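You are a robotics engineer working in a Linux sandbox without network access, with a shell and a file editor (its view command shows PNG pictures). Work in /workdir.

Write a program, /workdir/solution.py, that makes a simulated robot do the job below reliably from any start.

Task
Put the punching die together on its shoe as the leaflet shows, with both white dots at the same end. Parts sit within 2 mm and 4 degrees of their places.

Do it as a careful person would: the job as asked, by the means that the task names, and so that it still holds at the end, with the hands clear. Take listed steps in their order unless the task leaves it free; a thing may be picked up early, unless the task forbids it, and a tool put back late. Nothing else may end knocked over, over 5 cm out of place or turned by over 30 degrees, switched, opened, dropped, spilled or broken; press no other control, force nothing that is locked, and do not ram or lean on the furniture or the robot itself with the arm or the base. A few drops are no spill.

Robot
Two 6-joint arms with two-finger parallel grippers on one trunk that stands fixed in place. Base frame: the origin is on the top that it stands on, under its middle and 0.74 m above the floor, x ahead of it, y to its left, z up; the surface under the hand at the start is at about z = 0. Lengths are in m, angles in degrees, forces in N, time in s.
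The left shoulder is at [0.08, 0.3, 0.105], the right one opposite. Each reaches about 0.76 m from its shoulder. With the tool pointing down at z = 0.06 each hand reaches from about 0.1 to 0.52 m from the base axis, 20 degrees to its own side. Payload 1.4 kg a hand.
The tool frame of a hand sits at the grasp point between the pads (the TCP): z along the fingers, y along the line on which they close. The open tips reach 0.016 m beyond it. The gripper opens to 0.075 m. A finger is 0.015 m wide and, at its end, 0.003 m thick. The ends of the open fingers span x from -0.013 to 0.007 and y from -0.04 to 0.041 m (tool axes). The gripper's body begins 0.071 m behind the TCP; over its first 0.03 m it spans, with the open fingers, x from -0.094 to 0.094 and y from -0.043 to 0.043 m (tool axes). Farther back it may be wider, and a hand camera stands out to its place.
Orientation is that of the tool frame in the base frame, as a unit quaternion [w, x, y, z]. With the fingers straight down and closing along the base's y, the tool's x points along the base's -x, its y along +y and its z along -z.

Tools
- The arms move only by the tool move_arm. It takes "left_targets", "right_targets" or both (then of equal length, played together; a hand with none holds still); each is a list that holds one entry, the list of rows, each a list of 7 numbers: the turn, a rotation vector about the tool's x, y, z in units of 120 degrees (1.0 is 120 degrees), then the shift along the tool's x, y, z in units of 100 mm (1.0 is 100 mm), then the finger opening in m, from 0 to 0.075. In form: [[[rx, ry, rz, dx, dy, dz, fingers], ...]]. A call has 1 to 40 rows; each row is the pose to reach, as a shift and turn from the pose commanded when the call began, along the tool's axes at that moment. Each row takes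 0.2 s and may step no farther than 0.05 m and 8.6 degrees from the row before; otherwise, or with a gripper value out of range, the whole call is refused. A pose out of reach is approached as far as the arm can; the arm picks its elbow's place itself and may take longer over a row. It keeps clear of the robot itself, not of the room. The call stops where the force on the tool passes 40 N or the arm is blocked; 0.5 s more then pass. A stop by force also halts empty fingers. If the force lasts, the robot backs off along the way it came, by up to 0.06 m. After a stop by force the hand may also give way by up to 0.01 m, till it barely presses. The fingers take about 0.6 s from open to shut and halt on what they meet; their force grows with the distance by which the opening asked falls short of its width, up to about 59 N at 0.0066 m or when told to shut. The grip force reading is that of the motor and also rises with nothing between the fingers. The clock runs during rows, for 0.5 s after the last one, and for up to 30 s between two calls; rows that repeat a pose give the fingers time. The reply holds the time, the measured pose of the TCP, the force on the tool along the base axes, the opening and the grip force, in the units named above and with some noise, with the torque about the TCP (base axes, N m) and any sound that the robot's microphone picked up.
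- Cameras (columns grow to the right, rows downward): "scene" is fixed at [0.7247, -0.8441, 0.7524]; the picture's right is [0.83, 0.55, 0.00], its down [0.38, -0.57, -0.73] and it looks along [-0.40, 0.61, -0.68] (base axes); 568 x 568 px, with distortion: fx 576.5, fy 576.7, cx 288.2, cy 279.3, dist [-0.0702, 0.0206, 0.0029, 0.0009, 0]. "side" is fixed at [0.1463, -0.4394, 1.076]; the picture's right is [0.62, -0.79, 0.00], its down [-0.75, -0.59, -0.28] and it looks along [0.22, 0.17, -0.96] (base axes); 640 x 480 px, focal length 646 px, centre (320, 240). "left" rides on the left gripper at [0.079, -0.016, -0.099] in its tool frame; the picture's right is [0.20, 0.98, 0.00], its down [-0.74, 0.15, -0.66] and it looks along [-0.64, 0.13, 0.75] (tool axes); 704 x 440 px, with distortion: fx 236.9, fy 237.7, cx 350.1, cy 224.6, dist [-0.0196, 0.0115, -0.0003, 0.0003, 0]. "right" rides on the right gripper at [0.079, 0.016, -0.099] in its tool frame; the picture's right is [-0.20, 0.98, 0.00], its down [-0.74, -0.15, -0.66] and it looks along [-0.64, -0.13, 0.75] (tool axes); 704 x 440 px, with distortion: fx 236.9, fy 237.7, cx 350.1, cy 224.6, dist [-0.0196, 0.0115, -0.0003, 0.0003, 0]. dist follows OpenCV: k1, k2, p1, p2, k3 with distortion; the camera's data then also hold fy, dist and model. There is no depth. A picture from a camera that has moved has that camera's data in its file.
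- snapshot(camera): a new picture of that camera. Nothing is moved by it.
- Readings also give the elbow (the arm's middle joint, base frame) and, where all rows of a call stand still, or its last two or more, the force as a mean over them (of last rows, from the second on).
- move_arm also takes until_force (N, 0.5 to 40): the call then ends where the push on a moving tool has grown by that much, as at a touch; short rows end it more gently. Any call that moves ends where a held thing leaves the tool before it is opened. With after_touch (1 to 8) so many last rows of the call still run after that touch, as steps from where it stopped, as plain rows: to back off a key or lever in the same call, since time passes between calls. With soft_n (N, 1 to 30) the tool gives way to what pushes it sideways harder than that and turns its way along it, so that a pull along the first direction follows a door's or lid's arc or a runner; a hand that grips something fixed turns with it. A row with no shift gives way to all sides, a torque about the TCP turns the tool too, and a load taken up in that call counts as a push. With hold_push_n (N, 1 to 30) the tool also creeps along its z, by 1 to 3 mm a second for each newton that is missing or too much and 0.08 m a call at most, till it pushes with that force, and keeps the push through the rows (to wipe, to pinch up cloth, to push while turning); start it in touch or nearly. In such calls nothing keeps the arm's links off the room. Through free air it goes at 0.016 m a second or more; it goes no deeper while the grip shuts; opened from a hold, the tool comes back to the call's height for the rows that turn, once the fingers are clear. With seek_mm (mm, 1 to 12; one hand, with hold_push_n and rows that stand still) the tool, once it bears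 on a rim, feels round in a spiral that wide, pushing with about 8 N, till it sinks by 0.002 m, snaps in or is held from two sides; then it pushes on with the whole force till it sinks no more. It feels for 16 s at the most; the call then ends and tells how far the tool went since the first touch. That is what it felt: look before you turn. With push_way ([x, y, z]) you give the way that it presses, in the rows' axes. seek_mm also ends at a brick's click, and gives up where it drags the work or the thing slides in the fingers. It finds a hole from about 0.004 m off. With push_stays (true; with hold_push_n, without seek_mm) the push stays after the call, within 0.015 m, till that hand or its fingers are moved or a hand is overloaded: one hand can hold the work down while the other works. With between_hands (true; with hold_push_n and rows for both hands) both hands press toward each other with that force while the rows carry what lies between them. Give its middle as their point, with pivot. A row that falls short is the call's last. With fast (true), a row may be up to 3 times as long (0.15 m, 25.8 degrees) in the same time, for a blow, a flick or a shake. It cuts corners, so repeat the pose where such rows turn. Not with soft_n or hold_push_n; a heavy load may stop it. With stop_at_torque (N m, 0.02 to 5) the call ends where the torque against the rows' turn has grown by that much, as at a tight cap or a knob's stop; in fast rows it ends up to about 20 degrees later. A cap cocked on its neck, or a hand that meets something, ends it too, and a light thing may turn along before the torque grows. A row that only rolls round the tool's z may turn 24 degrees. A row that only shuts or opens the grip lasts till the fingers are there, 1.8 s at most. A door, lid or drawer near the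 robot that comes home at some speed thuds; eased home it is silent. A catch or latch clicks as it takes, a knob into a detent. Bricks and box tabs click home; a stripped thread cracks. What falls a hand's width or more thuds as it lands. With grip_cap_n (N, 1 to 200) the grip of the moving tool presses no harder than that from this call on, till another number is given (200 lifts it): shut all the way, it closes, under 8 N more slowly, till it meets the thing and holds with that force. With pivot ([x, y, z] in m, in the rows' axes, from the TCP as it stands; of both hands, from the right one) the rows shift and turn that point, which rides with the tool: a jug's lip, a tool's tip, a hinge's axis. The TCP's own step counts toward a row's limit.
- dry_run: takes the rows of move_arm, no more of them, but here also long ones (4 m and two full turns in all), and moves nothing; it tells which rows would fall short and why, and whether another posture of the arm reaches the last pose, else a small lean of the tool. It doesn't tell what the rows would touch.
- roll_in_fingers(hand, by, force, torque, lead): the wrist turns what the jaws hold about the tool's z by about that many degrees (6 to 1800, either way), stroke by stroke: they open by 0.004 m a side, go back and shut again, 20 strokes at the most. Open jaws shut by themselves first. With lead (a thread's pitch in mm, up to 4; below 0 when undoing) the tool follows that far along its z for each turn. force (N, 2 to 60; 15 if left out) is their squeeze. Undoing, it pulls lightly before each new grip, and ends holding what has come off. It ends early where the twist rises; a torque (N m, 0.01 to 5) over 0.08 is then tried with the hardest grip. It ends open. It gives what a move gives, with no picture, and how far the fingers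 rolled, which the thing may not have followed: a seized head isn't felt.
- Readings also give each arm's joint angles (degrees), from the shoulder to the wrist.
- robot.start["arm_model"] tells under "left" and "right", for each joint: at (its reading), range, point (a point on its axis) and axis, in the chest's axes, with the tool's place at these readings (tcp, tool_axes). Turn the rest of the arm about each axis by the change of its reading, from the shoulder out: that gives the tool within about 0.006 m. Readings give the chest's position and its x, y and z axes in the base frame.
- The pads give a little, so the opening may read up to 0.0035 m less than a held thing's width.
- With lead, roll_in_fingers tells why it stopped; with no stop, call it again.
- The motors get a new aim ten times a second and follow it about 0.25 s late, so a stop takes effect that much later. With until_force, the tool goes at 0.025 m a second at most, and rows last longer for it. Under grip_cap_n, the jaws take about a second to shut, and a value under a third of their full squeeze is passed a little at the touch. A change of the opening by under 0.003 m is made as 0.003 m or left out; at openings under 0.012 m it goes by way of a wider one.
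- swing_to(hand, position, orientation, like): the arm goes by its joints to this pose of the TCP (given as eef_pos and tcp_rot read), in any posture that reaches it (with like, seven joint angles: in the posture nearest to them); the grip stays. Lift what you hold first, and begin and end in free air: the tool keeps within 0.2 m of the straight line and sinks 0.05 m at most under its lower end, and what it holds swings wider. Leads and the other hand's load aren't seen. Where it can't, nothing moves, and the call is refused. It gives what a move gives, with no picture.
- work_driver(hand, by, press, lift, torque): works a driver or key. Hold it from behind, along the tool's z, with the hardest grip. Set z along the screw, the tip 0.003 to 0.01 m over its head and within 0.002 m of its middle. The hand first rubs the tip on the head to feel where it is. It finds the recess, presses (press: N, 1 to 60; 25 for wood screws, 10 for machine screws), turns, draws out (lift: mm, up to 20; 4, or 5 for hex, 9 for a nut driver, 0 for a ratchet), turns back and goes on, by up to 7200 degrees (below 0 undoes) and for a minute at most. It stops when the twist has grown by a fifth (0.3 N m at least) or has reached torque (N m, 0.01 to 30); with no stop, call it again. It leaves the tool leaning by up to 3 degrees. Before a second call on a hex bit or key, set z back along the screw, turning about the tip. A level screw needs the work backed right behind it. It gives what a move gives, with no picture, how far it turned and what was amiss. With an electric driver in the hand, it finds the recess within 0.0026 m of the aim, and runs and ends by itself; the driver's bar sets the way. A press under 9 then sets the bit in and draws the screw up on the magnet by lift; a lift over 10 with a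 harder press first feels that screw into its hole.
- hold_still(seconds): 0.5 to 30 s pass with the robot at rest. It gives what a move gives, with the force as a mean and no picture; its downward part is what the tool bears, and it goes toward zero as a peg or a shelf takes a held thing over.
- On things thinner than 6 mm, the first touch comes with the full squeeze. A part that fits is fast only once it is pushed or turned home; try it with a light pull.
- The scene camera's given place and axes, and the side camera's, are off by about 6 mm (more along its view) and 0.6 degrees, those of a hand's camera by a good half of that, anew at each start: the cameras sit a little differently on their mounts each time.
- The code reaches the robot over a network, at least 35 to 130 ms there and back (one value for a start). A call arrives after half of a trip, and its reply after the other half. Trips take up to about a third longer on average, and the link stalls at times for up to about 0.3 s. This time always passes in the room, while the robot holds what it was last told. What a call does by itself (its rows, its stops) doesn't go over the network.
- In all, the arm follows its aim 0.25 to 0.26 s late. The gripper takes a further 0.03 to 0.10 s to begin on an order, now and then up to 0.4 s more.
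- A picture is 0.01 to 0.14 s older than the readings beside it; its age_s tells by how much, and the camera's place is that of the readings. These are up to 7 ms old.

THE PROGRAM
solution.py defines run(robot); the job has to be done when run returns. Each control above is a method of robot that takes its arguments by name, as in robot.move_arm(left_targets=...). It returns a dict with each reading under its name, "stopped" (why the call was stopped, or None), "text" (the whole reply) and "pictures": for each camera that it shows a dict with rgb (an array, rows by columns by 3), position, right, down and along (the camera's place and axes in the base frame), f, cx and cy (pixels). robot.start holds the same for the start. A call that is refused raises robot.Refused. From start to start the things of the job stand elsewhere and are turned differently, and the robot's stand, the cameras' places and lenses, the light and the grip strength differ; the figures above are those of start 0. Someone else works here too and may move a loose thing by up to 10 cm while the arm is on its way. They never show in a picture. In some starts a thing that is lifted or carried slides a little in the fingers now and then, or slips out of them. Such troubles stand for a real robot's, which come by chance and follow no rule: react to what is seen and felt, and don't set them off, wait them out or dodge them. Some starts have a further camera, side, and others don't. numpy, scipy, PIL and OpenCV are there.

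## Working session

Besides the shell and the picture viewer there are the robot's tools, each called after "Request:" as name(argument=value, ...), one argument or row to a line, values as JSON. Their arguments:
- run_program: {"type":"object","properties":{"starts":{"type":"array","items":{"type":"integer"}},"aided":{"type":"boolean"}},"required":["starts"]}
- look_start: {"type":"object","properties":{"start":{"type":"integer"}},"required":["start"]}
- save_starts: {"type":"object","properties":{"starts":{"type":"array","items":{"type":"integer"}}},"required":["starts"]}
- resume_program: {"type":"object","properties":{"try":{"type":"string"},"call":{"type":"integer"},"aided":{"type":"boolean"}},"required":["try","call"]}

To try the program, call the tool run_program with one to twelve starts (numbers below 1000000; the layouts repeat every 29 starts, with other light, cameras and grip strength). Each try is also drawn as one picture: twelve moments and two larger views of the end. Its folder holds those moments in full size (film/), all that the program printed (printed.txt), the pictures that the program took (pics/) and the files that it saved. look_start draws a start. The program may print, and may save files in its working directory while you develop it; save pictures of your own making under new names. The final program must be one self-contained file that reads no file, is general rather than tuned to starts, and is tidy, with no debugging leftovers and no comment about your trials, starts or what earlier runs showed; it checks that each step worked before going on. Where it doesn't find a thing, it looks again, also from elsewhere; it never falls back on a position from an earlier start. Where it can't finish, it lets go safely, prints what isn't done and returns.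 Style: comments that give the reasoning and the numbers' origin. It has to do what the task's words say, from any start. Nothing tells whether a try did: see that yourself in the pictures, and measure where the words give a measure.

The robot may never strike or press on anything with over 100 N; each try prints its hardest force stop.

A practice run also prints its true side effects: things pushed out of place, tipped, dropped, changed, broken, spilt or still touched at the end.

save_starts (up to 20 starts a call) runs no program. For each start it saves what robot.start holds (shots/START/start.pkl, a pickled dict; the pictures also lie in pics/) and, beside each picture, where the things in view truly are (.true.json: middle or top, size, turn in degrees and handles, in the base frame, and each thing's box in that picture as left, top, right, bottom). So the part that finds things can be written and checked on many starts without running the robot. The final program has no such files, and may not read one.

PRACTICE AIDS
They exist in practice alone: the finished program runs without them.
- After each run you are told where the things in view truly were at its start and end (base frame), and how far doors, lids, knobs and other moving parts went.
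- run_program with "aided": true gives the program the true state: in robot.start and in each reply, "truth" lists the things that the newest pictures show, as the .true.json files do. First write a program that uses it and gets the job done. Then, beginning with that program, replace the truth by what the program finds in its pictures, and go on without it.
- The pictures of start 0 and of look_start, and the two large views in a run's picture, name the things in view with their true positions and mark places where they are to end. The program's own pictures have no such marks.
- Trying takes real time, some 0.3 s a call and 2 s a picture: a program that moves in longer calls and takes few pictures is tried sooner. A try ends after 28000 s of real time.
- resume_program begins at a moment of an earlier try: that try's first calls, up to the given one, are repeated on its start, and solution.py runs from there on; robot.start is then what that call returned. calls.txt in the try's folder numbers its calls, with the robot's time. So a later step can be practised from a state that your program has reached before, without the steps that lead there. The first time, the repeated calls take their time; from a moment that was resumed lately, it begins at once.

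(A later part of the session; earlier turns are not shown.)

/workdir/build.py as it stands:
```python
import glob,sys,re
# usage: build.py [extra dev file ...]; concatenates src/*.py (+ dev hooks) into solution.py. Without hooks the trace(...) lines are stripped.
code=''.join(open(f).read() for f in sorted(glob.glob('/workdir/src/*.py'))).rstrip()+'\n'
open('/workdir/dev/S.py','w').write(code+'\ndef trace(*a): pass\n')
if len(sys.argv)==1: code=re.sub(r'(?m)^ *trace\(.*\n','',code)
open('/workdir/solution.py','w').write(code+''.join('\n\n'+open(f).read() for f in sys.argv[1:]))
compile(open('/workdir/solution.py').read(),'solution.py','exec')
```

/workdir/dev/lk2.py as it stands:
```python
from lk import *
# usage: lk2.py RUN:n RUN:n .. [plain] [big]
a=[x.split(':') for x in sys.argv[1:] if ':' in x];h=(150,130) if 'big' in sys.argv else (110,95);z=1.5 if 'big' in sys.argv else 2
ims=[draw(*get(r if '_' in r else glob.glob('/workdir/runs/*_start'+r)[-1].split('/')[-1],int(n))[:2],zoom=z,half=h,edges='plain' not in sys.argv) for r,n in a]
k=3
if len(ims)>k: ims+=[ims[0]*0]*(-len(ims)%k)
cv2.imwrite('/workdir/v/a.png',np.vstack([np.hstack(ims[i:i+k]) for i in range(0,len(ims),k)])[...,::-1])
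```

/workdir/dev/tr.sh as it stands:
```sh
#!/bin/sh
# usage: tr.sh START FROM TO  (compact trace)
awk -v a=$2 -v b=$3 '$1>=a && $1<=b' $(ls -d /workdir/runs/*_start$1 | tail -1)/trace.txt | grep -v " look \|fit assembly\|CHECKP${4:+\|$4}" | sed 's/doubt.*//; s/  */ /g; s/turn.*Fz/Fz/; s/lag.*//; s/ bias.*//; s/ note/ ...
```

Request:
run_program(
  starts=[379,380,383,385,386,387,389,393],
  aided=false,
)

```text
start 379: the program ran to its end; ended at 18068 s after 2355 calls; force stops 0; side effects: none; picture: runs/026_start379/film.png
truly, at the start (base frame, m): die shoe middle [0.39, -0.094, 0.012], turned -35.0 degrees; guide pillar middle [0.099, 0.071, 0.06], turned -45.0 degrees; spacer collar middle [0.278, -0.17, 0.007], turned 58.0 degrees; guide pillar middle [0.139, 0.03, 0.06], turned -45.0 degrees; spacer collar middle [0.586, -0.307, 0.007], turned 81.0 degrees; small die button middle [0.428, -0.425, 0.014], turned 23.0 degrees; red die spring middle [0.506, -0.195, 0.014], turned -119.0 degrees; small punch middle [0.146, -0.105, 0.023], turned 177.0 degrees; large die button middle [0.42, -0.29, 0.014], turned -175.0 degrees; yellow die spring middle [0.308, -0.231, 0.014], turned 57.0 degrees; large punch middle [0.249, -0.307, 0.023], turned -128.0 degrees; stripper plate middle [0.206, 0.102, 0.006], turned 109.0 degrees; top plate middle [0.748, -0.306, 0.023], turned -57.0 degrees; spotting blue tin middle [0.269, 0.41, 0.03], turned -45.0 degrees; leaflet middle [0.552, 0.047, 0.133], turned -38.0 degrees
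truly, at the end (base frame, m): die shoe middle [0.39, -0.094, 0.012], turned -35.0 degrees; guide pillar middle [0.009, 0.174, 0.008], turned 110.0 degrees; spacer collar middle [0.278, -0.17, 0.007], turned 58.0 degrees; guide pillar middle [0.33, -0.051, 0.061], turned -113.0 degrees; spacer collar middle [0.586, -0.307, 0.007], turned 81.0 degrees; small die button middle [0.369, -0.079, 0.019], turned 78.0 degrees; red die spring middle [0.506, -0.195, 0.014], turned -119.0 degrees; small punch middle [0.146, -0.105, 0.023], turned 177.0 degrees; large die button middle [0.41, -0.108, 0.019], turned -152.0 degrees; yellow die spring middle [0.308, -0.231, 0.014], turned 57.0 degrees; large punch middle [0.249, -0.307, 0.023], turned -128.0 degrees; stripper plate middle [0.206, 0.102, 0.006], turned 109.0 degrees; top plate middle [0.748, -0.306, 0.023], turned -57.0 degrees; spotting blue tin middle [0.269, 0.41, 0.03], turned -45.0 degrees
Not done: too much went wrong; last of all, the pillar is not where it was
calls 2355 real 26311 MB 1527

start 380: the program ran to its end; ended at 2297 s after 781 calls; force stops 0; side effects: none; picture: runs/026_start380/film.png
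truly, at the start (base frame, m): die shoe middle [0.358, -0.123, 0.012], turned -44.0 degrees; guide pillar middle [0.099, 0.071, 0.06], turned -45.0 degrees; spacer collar middle [0.276, -0.185, 0.007], turned 101.0 degrees; guide pillar middle [0.139, 0.03, 0.06], turned -45.0 degrees; spacer collar middle [0.264, -0.404, 0.007], turned 28.0 degrees; small die button middle [0.503, -0.243, 0.014], turned -88.0 degrees; red die spring middle [0.545, -0.286, 0.014], turned -171.0 degrees; small punch middle [0.157, -0.033, 0.023], turned -87.0 degrees; large die button middle [0.349, -0.24, 0.014], turned -78.0 degrees; yellow die spring middle [0.561, -0.509, 0.014], turned -8.0 degrees; large punch middle [0.212, -0.209, 0.023], turned 166.0 degrees; stripper plate middle [0.208, 0.163, 0.006], turned -88.0 degrees; top plate middle [0.427, -0.035, 0.023], turned 142.0 degrees; spotting blue tin middle [0.269, 0.41, 0.03], turned -45.0 degrees; leaflet middle [0.621, 0.005, 0.133], turned -42.0 degrees
truly, at the end (base frame, m): die shoe middle [0.358, -0.123, 0.012], turned -44.0 degrees; guide pillar middle [-0.027, -0.122, 0.008], turned -89.0 degrees; spacer collar middle [0.276, -0.185, 0.007], turned 101.0 degrees; guide pillar middle [0.108, -0.01, 0.025], turned -29.0 degrees; spacer collar middle [0.264, -0.404, 0.007], turned 28.0 degrees; small die button middle [0.34, -0.106, 0.019], turned -51.0 degrees; red die spring middle [0.545, -0.286, 0.014], turned -171.0 degrees; small punch middle [0.157, -0.033, 0.023], turned -87.0 degrees; large die button middle [0.376, -0.141, 0.019], turned -61.0 degrees; yellow die spring middle [0.561, -0.509, 0.014], turned -8.0 degrees; large punch middle [0.212, -0.209, 0.023], turned 166.0 degrees; stripper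 plate middle [0.208, 0.163, 0.006], turned -88.0 degrees; top plate middle [0.427, -0.035, 0.023], turned 142.0 degrees; spotting blue tin middle [0.269, 0.41, 0.03], turned -45.0 degrees
Not done: there is no way to bring the pillar to its place
calls 781 real 2434 MB 447

start 383: the program ran to its end; ended at 364 s after 198 calls; force stops 0; side effects: none; picture: runs/026_start383/film.png
truly, at the start (base frame, m): die shoe middle [0.306, -0.204, 0.012], turned 78.0 degrees; guide pillar middle [0.134, 0.035, 0.06], turned -45.0 degrees; spacer collar middle [0.513, -0.243, 0.007], turned -106.0 degrees; guide pillar middle [0.175, -0.005, 0.06], turned -45.0 degrees; spacer collar middle [0.645, -0.447, 0.007], turned 10.0 degrees; small die button middle [0.565, -0.36, 0.014], turned -76.0 degrees; red die spring middle [0.406, -0.357, 0.014], turned -154.0 degrees; small punch middle [0.122, -0.051, 0.023], turned 168.0 degrees; large die button middle [0.473, -0.136, 0.014], turned 92.0 degrees; yellow die spring middle [0.523, -0.399, 0.014], turned -5.0 degrees; large punch middle [0.191, -0.129, 0.023], turned -34.0 degrees; stripper plate middle [0.297, 0.197, 0.006], turned -164.0 degrees; top plate middle [0.614, -0.239, 0.023], turned -53.0 degrees; spotting blue tin middle [0.304, 0.375, 0.03], turned -45.0 degrees; leaflet middle [0.651, -0.031, 0.133], turned -44.0 degrees
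truly, at the end (base frame, m): die shoe middle [0.306, -0.204, 0.012], turned 78.0 degrees; guide pillar middle [0.29, -0.276, 0.061], turned -117.0 degrees; spacer collar middle [0.513, -0.243, 0.007], turned -106.0 degrees; guide pillar middle [0.398, 0.079, 0.008], turned -142.0 degrees; spacer collar middle [0.645, -0.447, 0.007], turned 10.0 degrees; small die button middle [0.3, -0.228, 0.021], turned -47.0 degrees; red die spring middle [0.406, -0.357, 0.014], turned -154.0 degrees; small punch middle [0.122, -0.051, 0.023], turned 168.0 degrees; large die button middle [0.311, -0.18, 0.02], turned 100.0 degrees; yellow die spring middle [0.523, -0.399, 0.014], turned -5.0 degrees; large punch middle [0.191, -0.129, 0.023], turned -34.0 degrees; stripper plate middle [0.297, 0.197, 0.006], turned -164.0 degrees; top plate middle [0.614, -0.239, 0.023], turned -53.0 degrees; spotting blue tin middle [0.304, 0.375, 0.03], turned -45.0 degrees
Not done: there is no way to bring the pillar to its place
calls 198 real 488 MB 324

start 385: the program ran to its end; ended at 600 s after 312 calls; force stops 3, the hardest at 96 N; side effects: none; picture: runs/026_start385/film.png
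truly, at the start (base frame, m): die shoe middle [0.361, 0.193, 0.012], turned 171.0 degrees; guide pillar middle [0.27, 0.53, 0.06], turned -90.0 degrees; spacer collar middle [0.282, -0.068, 0.007], turned 47.0 degrees; guide pillar middle [0.27, 0.473, 0.06], turned -90.0 degrees; spacer collar middle [0.149, 0.069, 0.007], turned 164.0 degrees; small die button middle [0.222, 0.197, 0.014], turned 171.0 degrees; red die spring middle [0.181, 0.206, 0.014], turned 71.0 degrees; small punch middle [0.304, 0.467, 0.023], turned 44.0 degrees; large die button middle [0.416, 0.084, 0.014], turned -110.0 degrees; yellow die spring middle [0.336, 0.039, 0.014], turned -51.0 degrees; large punch middle [0.212, 0.25, 0.023], turned 99.0 degrees; stripper plate middle [0.421, 0.563, 0.006], turned 116.0 degrees; top plate middle [0.282, -0.154, 0.023], turned -169.0 degrees; strip stock carton middle [0.63, -0.28, 0.035], turned -94.0 degrees
truly, at the end (base frame, m): die shoe middle [0.361, 0.193, 0.012], turned 171.0 degrees; guide pillar middle [0.161, 0.569, 0.008], turned 137.0 degrees; spacer collar middle [0.282, -0.068, 0.007], turned 47.0 degrees; guide pillar middle [0.435, 0.181, 0.061], turned -139.0 degrees; spacer collar middle [0.149, 0.069, 0.007], turned 164.0 degrees; small die button middle [0.386, 0.189, 0.019], turned -178.0 degrees; red die spring middle [0.181, 0.206, 0.014], turned 71.0 degrees; small punch middle [0.304, 0.467, 0.023], turned 44.0 degrees; large die button middle [0.337, 0.197, 0.02], turned -101.0 degrees; yellow die spring middle [0.336, 0.039, 0.014], turned -51.0 degrees; large punch middle [0.212, 0.25, 0.023], turned 99.0 degrees; stripper plate middle [0.421, 0.563, 0.006], turned 116.0 degrees; top plate middle [0.282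, -0.154, 0.023], turned -169.0 degrees; leaflet middle [0.598, 0.22, 0.133], turned -93.0 degrees; spotting blue tin middle [0.63, 0.65, 0.03], turned -90.0 degrees; strip stock carton middle [0.63, -0.28, 0.035], turned -94.0 degrees
Not done: there is no way to bring the pillar to its place
calls 312 real 758 MB 302

start 386: the program ran to its end; ended at 665 s after 346 calls; force stops 0; side effects: none; picture: runs/026_start386/film.png
truly, at the start (base frame, m): die shoe middle [0.484, -0.18, 0.012], turned -51.0 degrees; guide pillar middle [0.17, 0.0, 0.06], turned -45.0 degrees; spacer collar middle [0.543, -0.421, 0.007], turned -73.0 degrees; guide pillar middle [0.21, -0.04, 0.06], turned -45.0 degrees; spacer collar middle [0.345, -0.284, 0.007], turned -174.0 degrees; small die button middle [0.286, -0.273, 0.014], turned 133.0 degrees; red die spring middle [0.672, -0.417, 0.014], turned -75.0 degrees; small punch middle [0.212, -0.303, 0.023], turned 158.0 degrees; large die button middle [0.695, -0.347, 0.014], turned 81.0 degrees; yellow die spring middle [0.437, -0.291, 0.014], turned 21.0 degrees; large punch middle [0.341, -0.2, 0.023], turned -45.0 degrees; stripper plate middle [0.328, 0.01, 0.006], turned 176.0 degrees; top plate middle [0.42, -0.487, 0.023], turned -69.0 degrees; spotting blue tin middle [0.339, 0.339, 0.03], turned -45.0 degrees; leaflet middle [0.603, 0.007, 0.133], turned -45.0 degrees
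truly, at the end (base frame, m): die shoe middle [0.484, -0.18, 0.012], turned -51.0 degrees; guide pillar middle [0.437, -0.122, 0.061], turned 177.0 degrees; spacer collar middle [0.543, -0.421, 0.007], turned -73.0 degrees; guide pillar middle [0.336, -0.019, 0.008], turned -90.0 degrees; spacer collar middle [0.345, -0.284, 0.007], turned -174.0 degrees; small die button middle [0.468, -0.16, 0.02], turned 152.0 degrees; red die spring middle [0.672, -0.417, 0.014], turned -75.0 degrees; small punch middle [0.212, -0.303, 0.023], turned 158.0 degrees; large die button middle [0.499, -0.199, 0.019], turned 91.0 degrees; yellow die spring middle [0.437, -0.291, 0.014], turned 21.0 degrees; large punch middle [0.341, -0.2, 0.023], turned -45.0 degrees; stripper plate middle [0.328, 0.01, 0.006], turned 176.0 degrees; top plate middle [0.42, -0.487, 0.023], turned -69.0 degrees; spotting blue tin middle [0.339, 0.339, 0.03], turned -45.0 degrees
Not done: there is no way to bring the pillar to its place
calls 346 real 889 MB 302

start 387: the program ran to its end; ended at 1195 s after 643 calls; force stops 0; side effects: none; picture: runs/026_start387/film.png
truly, at the start (base frame, m): die shoe middle [0.305, 0.127, 0.012], turned 169.0 degrees; guide pillar middle [0.27, 0.43, 0.06], turned -90.0 degrees; spacer collar middle [0.12, 0.035, 0.007], turned -5.0 degrees; guide pillar middle [0.27, 0.373, 0.06], turned -90.0 degrees; spacer collar middle [0.197, 0.003, 0.007], turned 159.0 degrees; small die button middle [0.2, -0.169, 0.014], turned 105.0 degrees; red die spring middle [0.257, -0.24, 0.014], turned 151.0 degrees; small punch middle [0.195, 0.332, 0.023], turned -64.0 degrees; large die button middle [0.113, -0.172, 0.014], turned -31.0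 degrees; yellow die spring middle [0.261, -0.123, 0.014], turned 136.0 degrees; large punch middle [0.138, 0.253, 0.023], turned 116.0 degrees; stripper plate middle [0.438, 0.393, 0.006], turned -83.0 degrees; top plate middle [0.389, -0.14, 0.023], turned -110.0 degrees; strip stock carton middle [0.63, -0.38, 0.035], turned -94.0 degrees; leaflet middle [0.598, 0.055, 0.133], turned -85.0 degrees; spotting blue tin middle [0.63, 0.55, 0.03], turned -90.0 degrees
truly, at the end (base frame, m): die shoe middle [0.305, 0.127, 0.012], turned 169.0 degrees; guide pillar middle [0.233, 0.142, 0.061], turned -5.0 degrees; spacer collar middle [0.233, 0.142, 0.031], turned 24.0 degrees; guide pillar middle [0.378, 0.112, 0.061], turned -141.0 degrees; spacer collar middle [0.378, 0.112, 0.031], turned -169.0 degrees; small die button middle [0.33, 0.122, 0.019], turned 144.0 degrees; red die spring middle [0.33, 0.122, 0.06], turned -168.0 degrees; small punch middle [0.33, 0.122, 0.062], turned 136.0 degrees; large die button middle [0.281, 0.132, 0.019], turned -23.0 degrees; yellow die spring middle [0.281, 0.132, 0.06], turned 164.0 degrees; large punch middle [0.013, 0.091, 0.01], turned -110.0 degrees; stripper plate middle [0.306, 0.127, 0.044], turned 169.0 degrees; top plate middle [0.389, -0.14, 0.023], turned -110.0 degrees; strip stock carton middle [0.63, -0.38, 0.035], turned -94.0 degrees
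Not done: there is no way to bring the large punch to its place
calls 643 real 1438 MB 338

start 389: the program ran to its end; ended at 1028 s after 550 calls; force stops 0; side effects: none; picture: runs/026_start389/film.png
truly, at the start (base frame, m): die shoe middle [0.398, -0.14, 0.012], turned -167.0 degrees; guide pillar middle [0.099, 0.071, 0.06], turned -45.0 degrees; spacer collar middle [0.504, -0.364, 0.007], turned 63.0 degrees; guide pillar middle [0.139, 0.03, 0.06], turned -45.0 degrees; spacer collar middle [0.631, -0.182, 0.007], turned 48.0 degrees; small die button middle [0.525, -0.23, 0.014], turned 69.0 degrees; red die spring middle [0.437, -0.41, 0.014], turned 23.0 degrees; small punch middle [0.109, -0.058, 0.023], turned 90.0 degrees; large die button middle [0.268, -0.345, 0.014], turned 83.0 degrees; yellow die spring middle [0.684, -0.244, 0.014], turned -123.0 degrees; large punch middle [0.235, -0.129, 0.023], turned -164.0 degrees; stripper plate middle [0.198, 0.138, 0.006], turned 119.0 degrees; top plate middle [0.504, -0.455, 0.023], turned -132.0 degrees; spotting blue tin middle [0.269, 0.41, 0.03], turned -45.0 degrees; leaflet middle [0.565, 0.088, 0.133], turned -46.0 degrees
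truly, at the end (base frame, m): die shoe middle [0.398, -0.14, 0.012], turned -167.0 degrees; guide pillar middle [0.326, -0.157, 0.061], turned -102.0 degrees; spacer collar middle [0.47, -0.124, 0.031], turned 96.0 degrees; guide pillar middle [0.47, -0.124, 0.061], turned -101.0 degrees; spacer collar middle [0.326, -0.157, 0.031], turned 61.0 degrees; small die button middle [0.422, -0.135, 0.02], turned 83.0 degrees; red die spring middle [0.422, -0.135, 0.06], turned 45.0 degrees; small punch middle [0.423, -0.135, 0.062], turned 34.0 degrees; large die button middle [0.373, -0.146, 0.019], turned 116.0 degrees; yellow die spring middle [0.374, -0.146, 0.06], turned -97.0 degrees; large punch middle [0.374, -0.146, 0.062], turned -35.0 degrees; stripper plate middle [0.398, -0.14, 0.044], turned -167.0 degrees; top plate middle [0.398, -0.14, 0.108], turned -167.0 degrees; spotting blue tin middle [0.269, 0.41, 0.03], turned -45.0 degrees
calls 550 real 1345 MB 321

start 393: the program ran to its end; ended at 933 s after 478 calls; force stops 0; side effects: none; picture: runs/026_start393/film.png
truly, at the start (base frame, m): die shoe middle [0.288, 0.185, 0.012], turned -88.0 degrees; guide pillar middle [0.27, 0.53, 0.06], turned -90.0 degrees; spacer collar middle [0.4, 0.017, 0.007], turned -98.0 degrees; guide pillar middle [0.27, 0.473, 0.06], turned -90.0 degrees; spacer collar middle [0.288, -0.199, 0.007], turned 113.0 degrees; small die button middle [0.209, 0.085, 0.014], turned -95.0 degrees; red die spring middle [0.136, 0.054, 0.014], turned -14.0 degrees; small punch middle [0.241, 0.391, 0.023], turned -2.0 degrees; large die button middle [0.168, 0.226, 0.014], turned -41.0 degrees; yellow die spring middle [0.38, 0.094, 0.014],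 turned 48.0 degrees; large punch middle [0.145, 0.289, 0.023], turned 158.0 degrees; stripper plate middle [0.391, 0.436, 0.006], turned 124.0 degrees; top plate middle [0.425, -0.189, 0.023], turned -45.0 degrees; leaflet middle [0.587, 0.205, 0.133], turned -86.0 degrees; strip stock carton middle [0.63, -0.28, 0.035], turned -94.0 degrees; spotting blue tin middle [0.63, 0.65, 0.03], turned -90.0 degrees
truly, at the end (base frame, m): die shoe middle [0.288, 0.185, 0.012], turned -88.0 degrees; guide pillar middle [0.291, 0.111, 0.061], turned 159.0 degrees; spacer collar middle [0.286, 0.259, 0.031], turned -70.0 degrees; guide pillar middle [0.286, 0.259, 0.061], turned -140.0 degrees; spacer collar middle [0.291, 0.111, 0.031], turned 144.0 degrees; small die button middle [0.287, 0.21, 0.019], turned -53.0 degrees; red die spring middle [0.288, 0.211, 0.06], turned 38.0 degrees; small punch middle [0.288, 0.21, 0.062], turned -49.0 degrees; large die button middle [0.289, 0.16, 0.019], turned -83.0 degrees; yellow die spring middle [0.29, 0.16, 0.06], turned 11.0 degrees; large punch middle [0.165, 0.269, 0.01], turned -157.0 degrees; stripper plate middle [0.289, 0.185, 0.044], turned -88.0 degrees; top plate middle [0.425, -0.189, 0.023], turned -45.0 degrees; leaflet middle [0.587, 0.205, 0.133], turned -86.0 degrees; strip stock carton middle [0.63, -0.28, 0.035], turned -94.0 degrees
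Not done: there is no way to bring the large punch to its place
calls 478 real 1186 MB 328
```

```bash
cd /workdir
cp -r src src_v6; for s in 385; do echo == $s; grep -E "DROP|TROUBLE|note search|PLAN|width" runs/026_start$s/trace.txt | sed -n '/DROP/,$p' | cut -c1-150 | sed 's/the commanded pose.*|//; s/(the readings.*//; s/ note//' | head -50; done
```

```text
== 385
138 DROP pillar
140 TROUBLE the held thing left the tool (test) | width 0.0 tool [287 532 138]
148   search pillar [0.29 0.53] 0.53L[161 573 8] 0.26L[180 596 8] 0.19U[277 454 74] t 360
148 PLAN pillar -74 at [0.281 0.469] left cost 0.4 pitch 15 drop 0  t 362
154   width 15.2 of 15.9
157 DROP pillar
159 TROUBLE the held thing left the tool (test) | width 0.0 tool [181 470 153]
167   search pillar [0.18 0.47] 0.25L[150 556 26] 0.22L[152 554 26] 0.18U[196 482 56] t 401
171   search pillar [0.15 0.56] 0.48U[181 471 56] 0.24L[155 560 18] 0.24U[182 468 60] t 417
171 PLAN pillar -74 at [0.181 0.471] left cost 0.4 pitch 15 drop 0  t 419
177   width 15.2 of 15.9
198 PLAN pillar 74 at [0.198 0.615] left cost 21.9 pitch -40 drop 0  t 489
201 TROUBLE the pillar is not where it was | width 30.0 tool [120 524 82]
207   search pillar [0.16 0.57] 0.53L[161 574 8] 0.52L[159 572 8] 0.51L[174 590 5] t 506
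207 PLAN pillar 74 at [0.199 0.615] left cost 19.9 pitch -40 drop 0  t 508
213   width 0.0 of 15.9
213 TROUBLE the pillar is not where it was | width 0.0 tool [140 589 46]
221   search pillar [0.16 0.57] 0.58L[160 575 8] 0.51L[158 572 8] 0.50L[179 595 6] t 530
221 PLAN pillar 74 at [0.199 0.616] left cost 23.9 pitch -40 drop 0  t 533
left_width: 0.0296
222 TROUBLE stopped in row 6 (left hand): the force on the tool passed its limit at 96 N 
223 PLAN pillar 74 at [0.199 0.616] left cost 23.9 pitch -40 drop 0  t 540
left_width: 0.0296
227 TROUBLE stopped in row 7 (left hand): the force on the tool passed its limit at 59 N 
229 PLAN pillar 74 at [0.200 0.619] left cost 24.5 pitch -50 drop 0 relay [0.16 0.54] t 551
left_width: 0.0296
233 TROUBLE stopped in row 7 (left hand): the force on the tool passed its limit at 40 N 
235 PLAN pillar 74 at [0.201 0.618] left cost 27.9 pitch -40 drop 0  t 563
241   width 0.0 of 15.9
241 TROUBLE the pillar is not where it was | width 0.0 tool [130 532 68]
249   search pillar [0.17 0.57] 0.54L[174 566 8] 0.50L[174 566 8] 0.22L[193 579 8] t 585
249 PLAN pillar 74 at [0.212 0.607] left cost 28.5 pitch -50 drop 0 relay [0.16 0.54] t 588
255   width 0.0 of 15.9
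255 TROUBLE the pillar is not where it was | width 0.0 tool [127 530 61]
263   search pillar [0.17 0.57] 0.58L[174 566 8] 0.46L[176 563 8] 0.19L[189 582 8] t 614
267   search pillar [0.22 0.55] 0.58L[174 566 8] 0.26L[174 558 8] 0.20L[188 581 8] t 625
271   search pillar [0.22 0.33] 0.20U[432 283 60] 0.13U[335 345 56] 0.12U[391 204 80] t 637
275   search pillar [0.45 0.55] 0.21L[451 526 13] 0.13L[434 560 15] 0.13U[408 343 60] t 652
279   search pillar [0.45 0.33] 0.29L[527 371 8] 0.18U[436 203 81] 0.17U[441 203 80] t 671
283   search pillar [0.53 0.37] 0.14U[408 326 56] 0.13U[404 325 60] 0.11U[511 244 60] t 684
288   search pillar [0.22 0.11] 0.17U[337 155 81] 0.16U[296 223 80] 0.15U[342 172 80] t 697
292   search pillar [0.45 0.11] 0.20U[485 304 56] 0.18U[471 282 60] 0.17U[290 151 56] t 710
298   search pillar [0.22 -0.11] 0.17L[252 -180 26] 0.16L[309 -170 26] 0.13U[332 -132 74] t 724
304   search pillar [0.45 -0.11] 0.23L[505 100 8] 0.22L[602 -270 8] 0.17L[252 -177 20] t 739
310   search pillar [0.22 -0.33] 0.32L[194 -508 3] 0.25L[216 -508 3] 0.20L[163 -501 8] t 753
310 PLAN pillar 74 at [0.138 -0.507] right cost inf pitch -60 drop 0  t 754
310 TROUBLE hopeless there is no way to bring the pillar to its place
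```

```bash
cd /workdir && dev/tr.sh 385 198 241 'fit best\|^left\|^right\|^chest' | cut -c1-125; python3 dev/lk2.py 385:201 385:210 385:214 385:223 385:228 385:242 big
```

```text
198 proud -0.4 lean 0.2 support 0.61
198 PLAN pillar 74 at [0.19 0.61] left cost 21.9 pitch -40 drop 0 t 489
200 travel left [88 -41 151 30 27 28] err [-0.0 1.0 -0.5]
201 fit loose pillar sup 0.41 n 100 x [0.0 -0.0 -0.1] [-0.1 -1.2 -0.0] 0.01 
201 TROUBLE the pillar is not where it was | width 30.0 tool [120 524 82]
203 travel left [54 -9 104 80 -6 -30] err [-67.8 38.7 -78.7]
206 travel left [81 -10 105 80 3 26] err [41.7 -1.4 -78.9]
207 search pillar [0.16 0.57] 0.53L[161 574 8] 0.52L[159 572 8] 0.51L[174 590 5] t 506
207 PLAN pillar 74 at [0.19 0.61] left cost 19.9 pitch -40 drop 0 t 508
208 travel left [90 -38 150 31 30 31] err [17.4 7.2 1.6]
209 fit loose pillar sup 0.64 n 108 x [-0.0 0.0 -0.3] [-1.2 -1.2 -0.0] -0.06 
210 down z53.4 rtz [21.7 -3.4 2.8] Fz -2
211 glide z12.4 rtz [38.3 1.6 10.9] Fz 4
212 push z7.9 rtz [38.7 12.0 30.8] Fz 3
213 width 0.0 of 15.9
213 TROUBLE the pillar is not where it was | width 0.0 tool [140 589 46]
216 glide z72.9 rtz [31.3 2.8 -2.1] Fz -4
217 travel left [54 -9 104 80 -7 -30] err [-68.1 74.9 -81.7]
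220 travel left [82 -10 105 80 3 26] err [43.7 34.1 -80.7]
221 search pillar [0.16 0.57] 0.58L[160 575 8] 0.51L[158 572 8] 0.50L[179 595 6] t 530
221 PLAN pillar 74 at [0.19 0.61] left cost 23.9 pitch -40 drop 0 t 533
222 STOPPED stopped in row 6 (left hand): the force on the tool passed its limit at 96 N (the readings are from after the sto
222 TROUBLE stopped in row 6 (left hand): the force on the tool passed its limit at 96 N (the readings are from after the sto
223 PLAN pillar 74 at [0.19 0.61] left cost 23.9 pitch -40 drop 0 t 540
224 travel left [91 -38 150 31 31 32] err [23.2 23.4 -38.6]
225 fit loose pillar sup 0.66 n 125 x [0.0 -0.0 -0.1] [1.1 3.6 -1.4] 0.08 
226 down z53.4 rtz [35.1 10.8 7.0] Fz 2
227 STOPPED stopped in row 7 (left hand): the force on the tool passed its limit at 59 N (the readings are from after the sto
227 TROUBLE stopped in row 7 (left hand): the force on the tool passed its limit at 59 N (the readings are from after the sto
229 glide z72.9 rtz [27.4 -0.2 -23.4] Fz -4
229 PLAN pillar 74 at [0.20 0.61] left cost 24.5 pitch -50 drop 0 relay [0.16 0.54] t 551
230 travel left [83 -28 141 37 21 30] err [2.9 18.1 -24.4]
231 fit loose pillar sup 0.59 n 117 x [0.0 -0.0 -0.2] [0.6 -1.2 -0.9] -0.02 
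232 down z53.4 rtz [30.5 1.4 -28.9] Fz 2
233 STOPPED stopped in row 7 (left hand): the force on the tool passed its limit at 40 N (the readings are from after the sto
233 TROUBLE stopped in row 7 (left hand): the force on the tool passed its limit at 40 N (the readings are from after the sto
235 glide z72.9 rtz [0.8 0.3 -0.4] Fz -3
235 PLAN pillar 74 at [0.20 0.61] left cost 27.9 pitch -40 drop 0 t 563
236 travel left [90 -37 150 30 30 32] err [0.4 -0.6 1.5]
237 fit loose pillar sup 0.24 n 99 x [0.0 -0.0 -3.2] [8.2 -9.8 -0.1] 0.02 
238 down z53.4 rtz [1.7 0.9 5.3] Fz 4
239 glide z12.4 rtz [-17.5 10.9 46.7] Fz 3
240 push z7.9 rtz [-19.8 11.8 51.0] Fz 2
241 width 0.0 of 15.9
241 TROUBLE the pillar is not where it was | width 0.0 tool [130 532 68]Traceback (most recent call last):
  File "/workdir/dev/lk2.py", line 4, in <module>
    ims=[draw(*get(r if '_' in r else glob.glob('/workdir/runs/*_start'+r)[-1].split('/')[-1],int(n))[:2],zoom=z,half=h,edges='plain' not in sys.argv) for r,n in a]
               ~~~^^^^^^^^^^^^^^^^^^^^^^^^^^^^^^^^^^^^^^^^^^^^^^^^^^^^^^^^^^^^^^^^^^^^^^^^^^^^^^^^^^^
  File "/workdir/dev/lk.py", line 5, in get
    def get(run,n): return store.load('/workdir/runs/%s/look%03d.pkl'%(run,n),vars(S))
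                           ~~~~~~~~~~^^^^^^^^^^^^^^^^^^^^^^^^^^^^^^^^^^^^^^^^^^^^^^^^^
  File "/workdir/dev/store.py", line 29, in load
    with open(path,'rb') as f: return U(f).load()
         ~~~~^^^^^^^^^^^
FileNotFoundError: [Errno 2] No such file or directory: '/workdir/runs/026_start385/look210.pkl'
```

View /workdir/v/a.png

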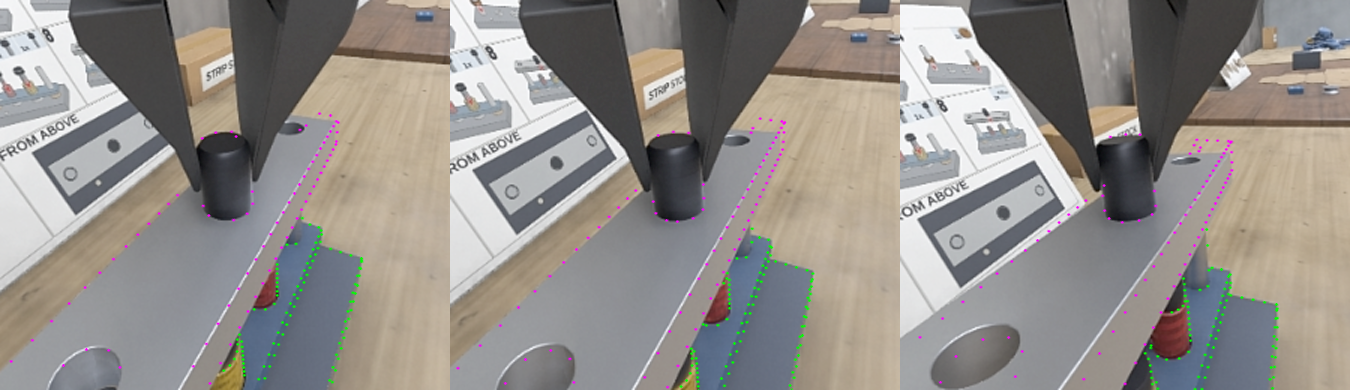

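```bash
cd /workdir && for s in 379 380 383 386 387 393 389; do echo == $s; grep -E "DROP|TROUBLE|note search|PLAN" runs/026_start$s/trace.txt | sed -n '/DROP/,$p' | grep -v "PLAN \(collar\|strip\|red\|yell\|top\)\|(test)" | sed 's/the commanded pose.*|//; s/(the readings.*//; s/ note//; s/ t [0-9]*$//; s/\(search [a-z ]*\[[^]]*\] [^]]*\]\).*/\1/; s/drop 0//; s/| width.*tool//; s/pillar/P/; s/is not where it was/missing/; s/  */ /g' | cut -c1-100 | head -$([ $s = 379 -o $s = 380 ] && echo 22 || echo 30) | paste - - | column -t -s$'\t' | cut -c1-200; done; echo; grep -h "travel" runs/02[56]*/trace.txt | awk '{s=$0; sub(/.*err \[/,"",s); split(s,a," "); e=sqrt(a[1]^2+a[2]^2+a[3]^2); n++; if(e>25)b++; else if(e>12)c++} END{print n,"travels;",b,">25mm",c,"12-25mm"}'
```

```text
== 379
== 380
== 383
== 386
== 387
== 393
== 389

1745 travels; 25 >25mm 5 12-25mmbash: column: command not found
bash: column: command not found
bash: column: command not found
bash: column: command not found
bash: column: command not found
bash: column: command not found
bash: column: command not found
```

```bash
cd /workdir && ls && wc -l src/* && cat go.sh && cat dev/tr.sh
```

```text
build.py
dev
go.sh
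lay.py
pics
runs
shots
solution.py
src
src_v1
src_v2
src_v3
src_v4
src_v5
src_v6
start0
tr.py
v
   150 src/10_basics.py
    90 src/20_solids.py
   115 src/30_parts.py
   243 src/40_arm.py
   241 src/50_pictures.py
   192 src/60_fit.py
   224 src/65_find.py
   481 src/70_plan.py
   665 src/80_job.py
  2401 total
#!/bin/sh
# usage: go.sh [run dir name] [call] [until]  -> writes dev/cfg.json and builds with the dev hook
cd /workdir
printf '{"truth":%s,"resume":"/workdir/runs/%s/cp%03d.pkl","until":%s,"test":"%s"}\n' "${TRUTH:-0}" "$1" "${2:-0}" "${3:-99}" "$TEST" > dev/cfg.json
python3 build.py dev/hook.py $EXTRA
#!/bin/sh
# usage: tr.sh START FROM TO  (compact trace)
awk -v a=$2 -v b=$3 '$1>=a && $1<=b' $(ls -d /workdir/runs/*_start$1 | tail -1)/trace.txt | grep -v " look \|fit assembly\|CHECKP${4:+\|$4}" | sed 's/doubt.*//; s/  */ /g; s/turn.*Fz/Fz/; s/lag.*//; s/ bias.*//; s/ note//; s/x \[-*0.0 -*0.0 -*0.0\]//; s/\(\.[0-9][0-9]\)[0-9][0-9]*/\1/g' | cut -c1-130
```

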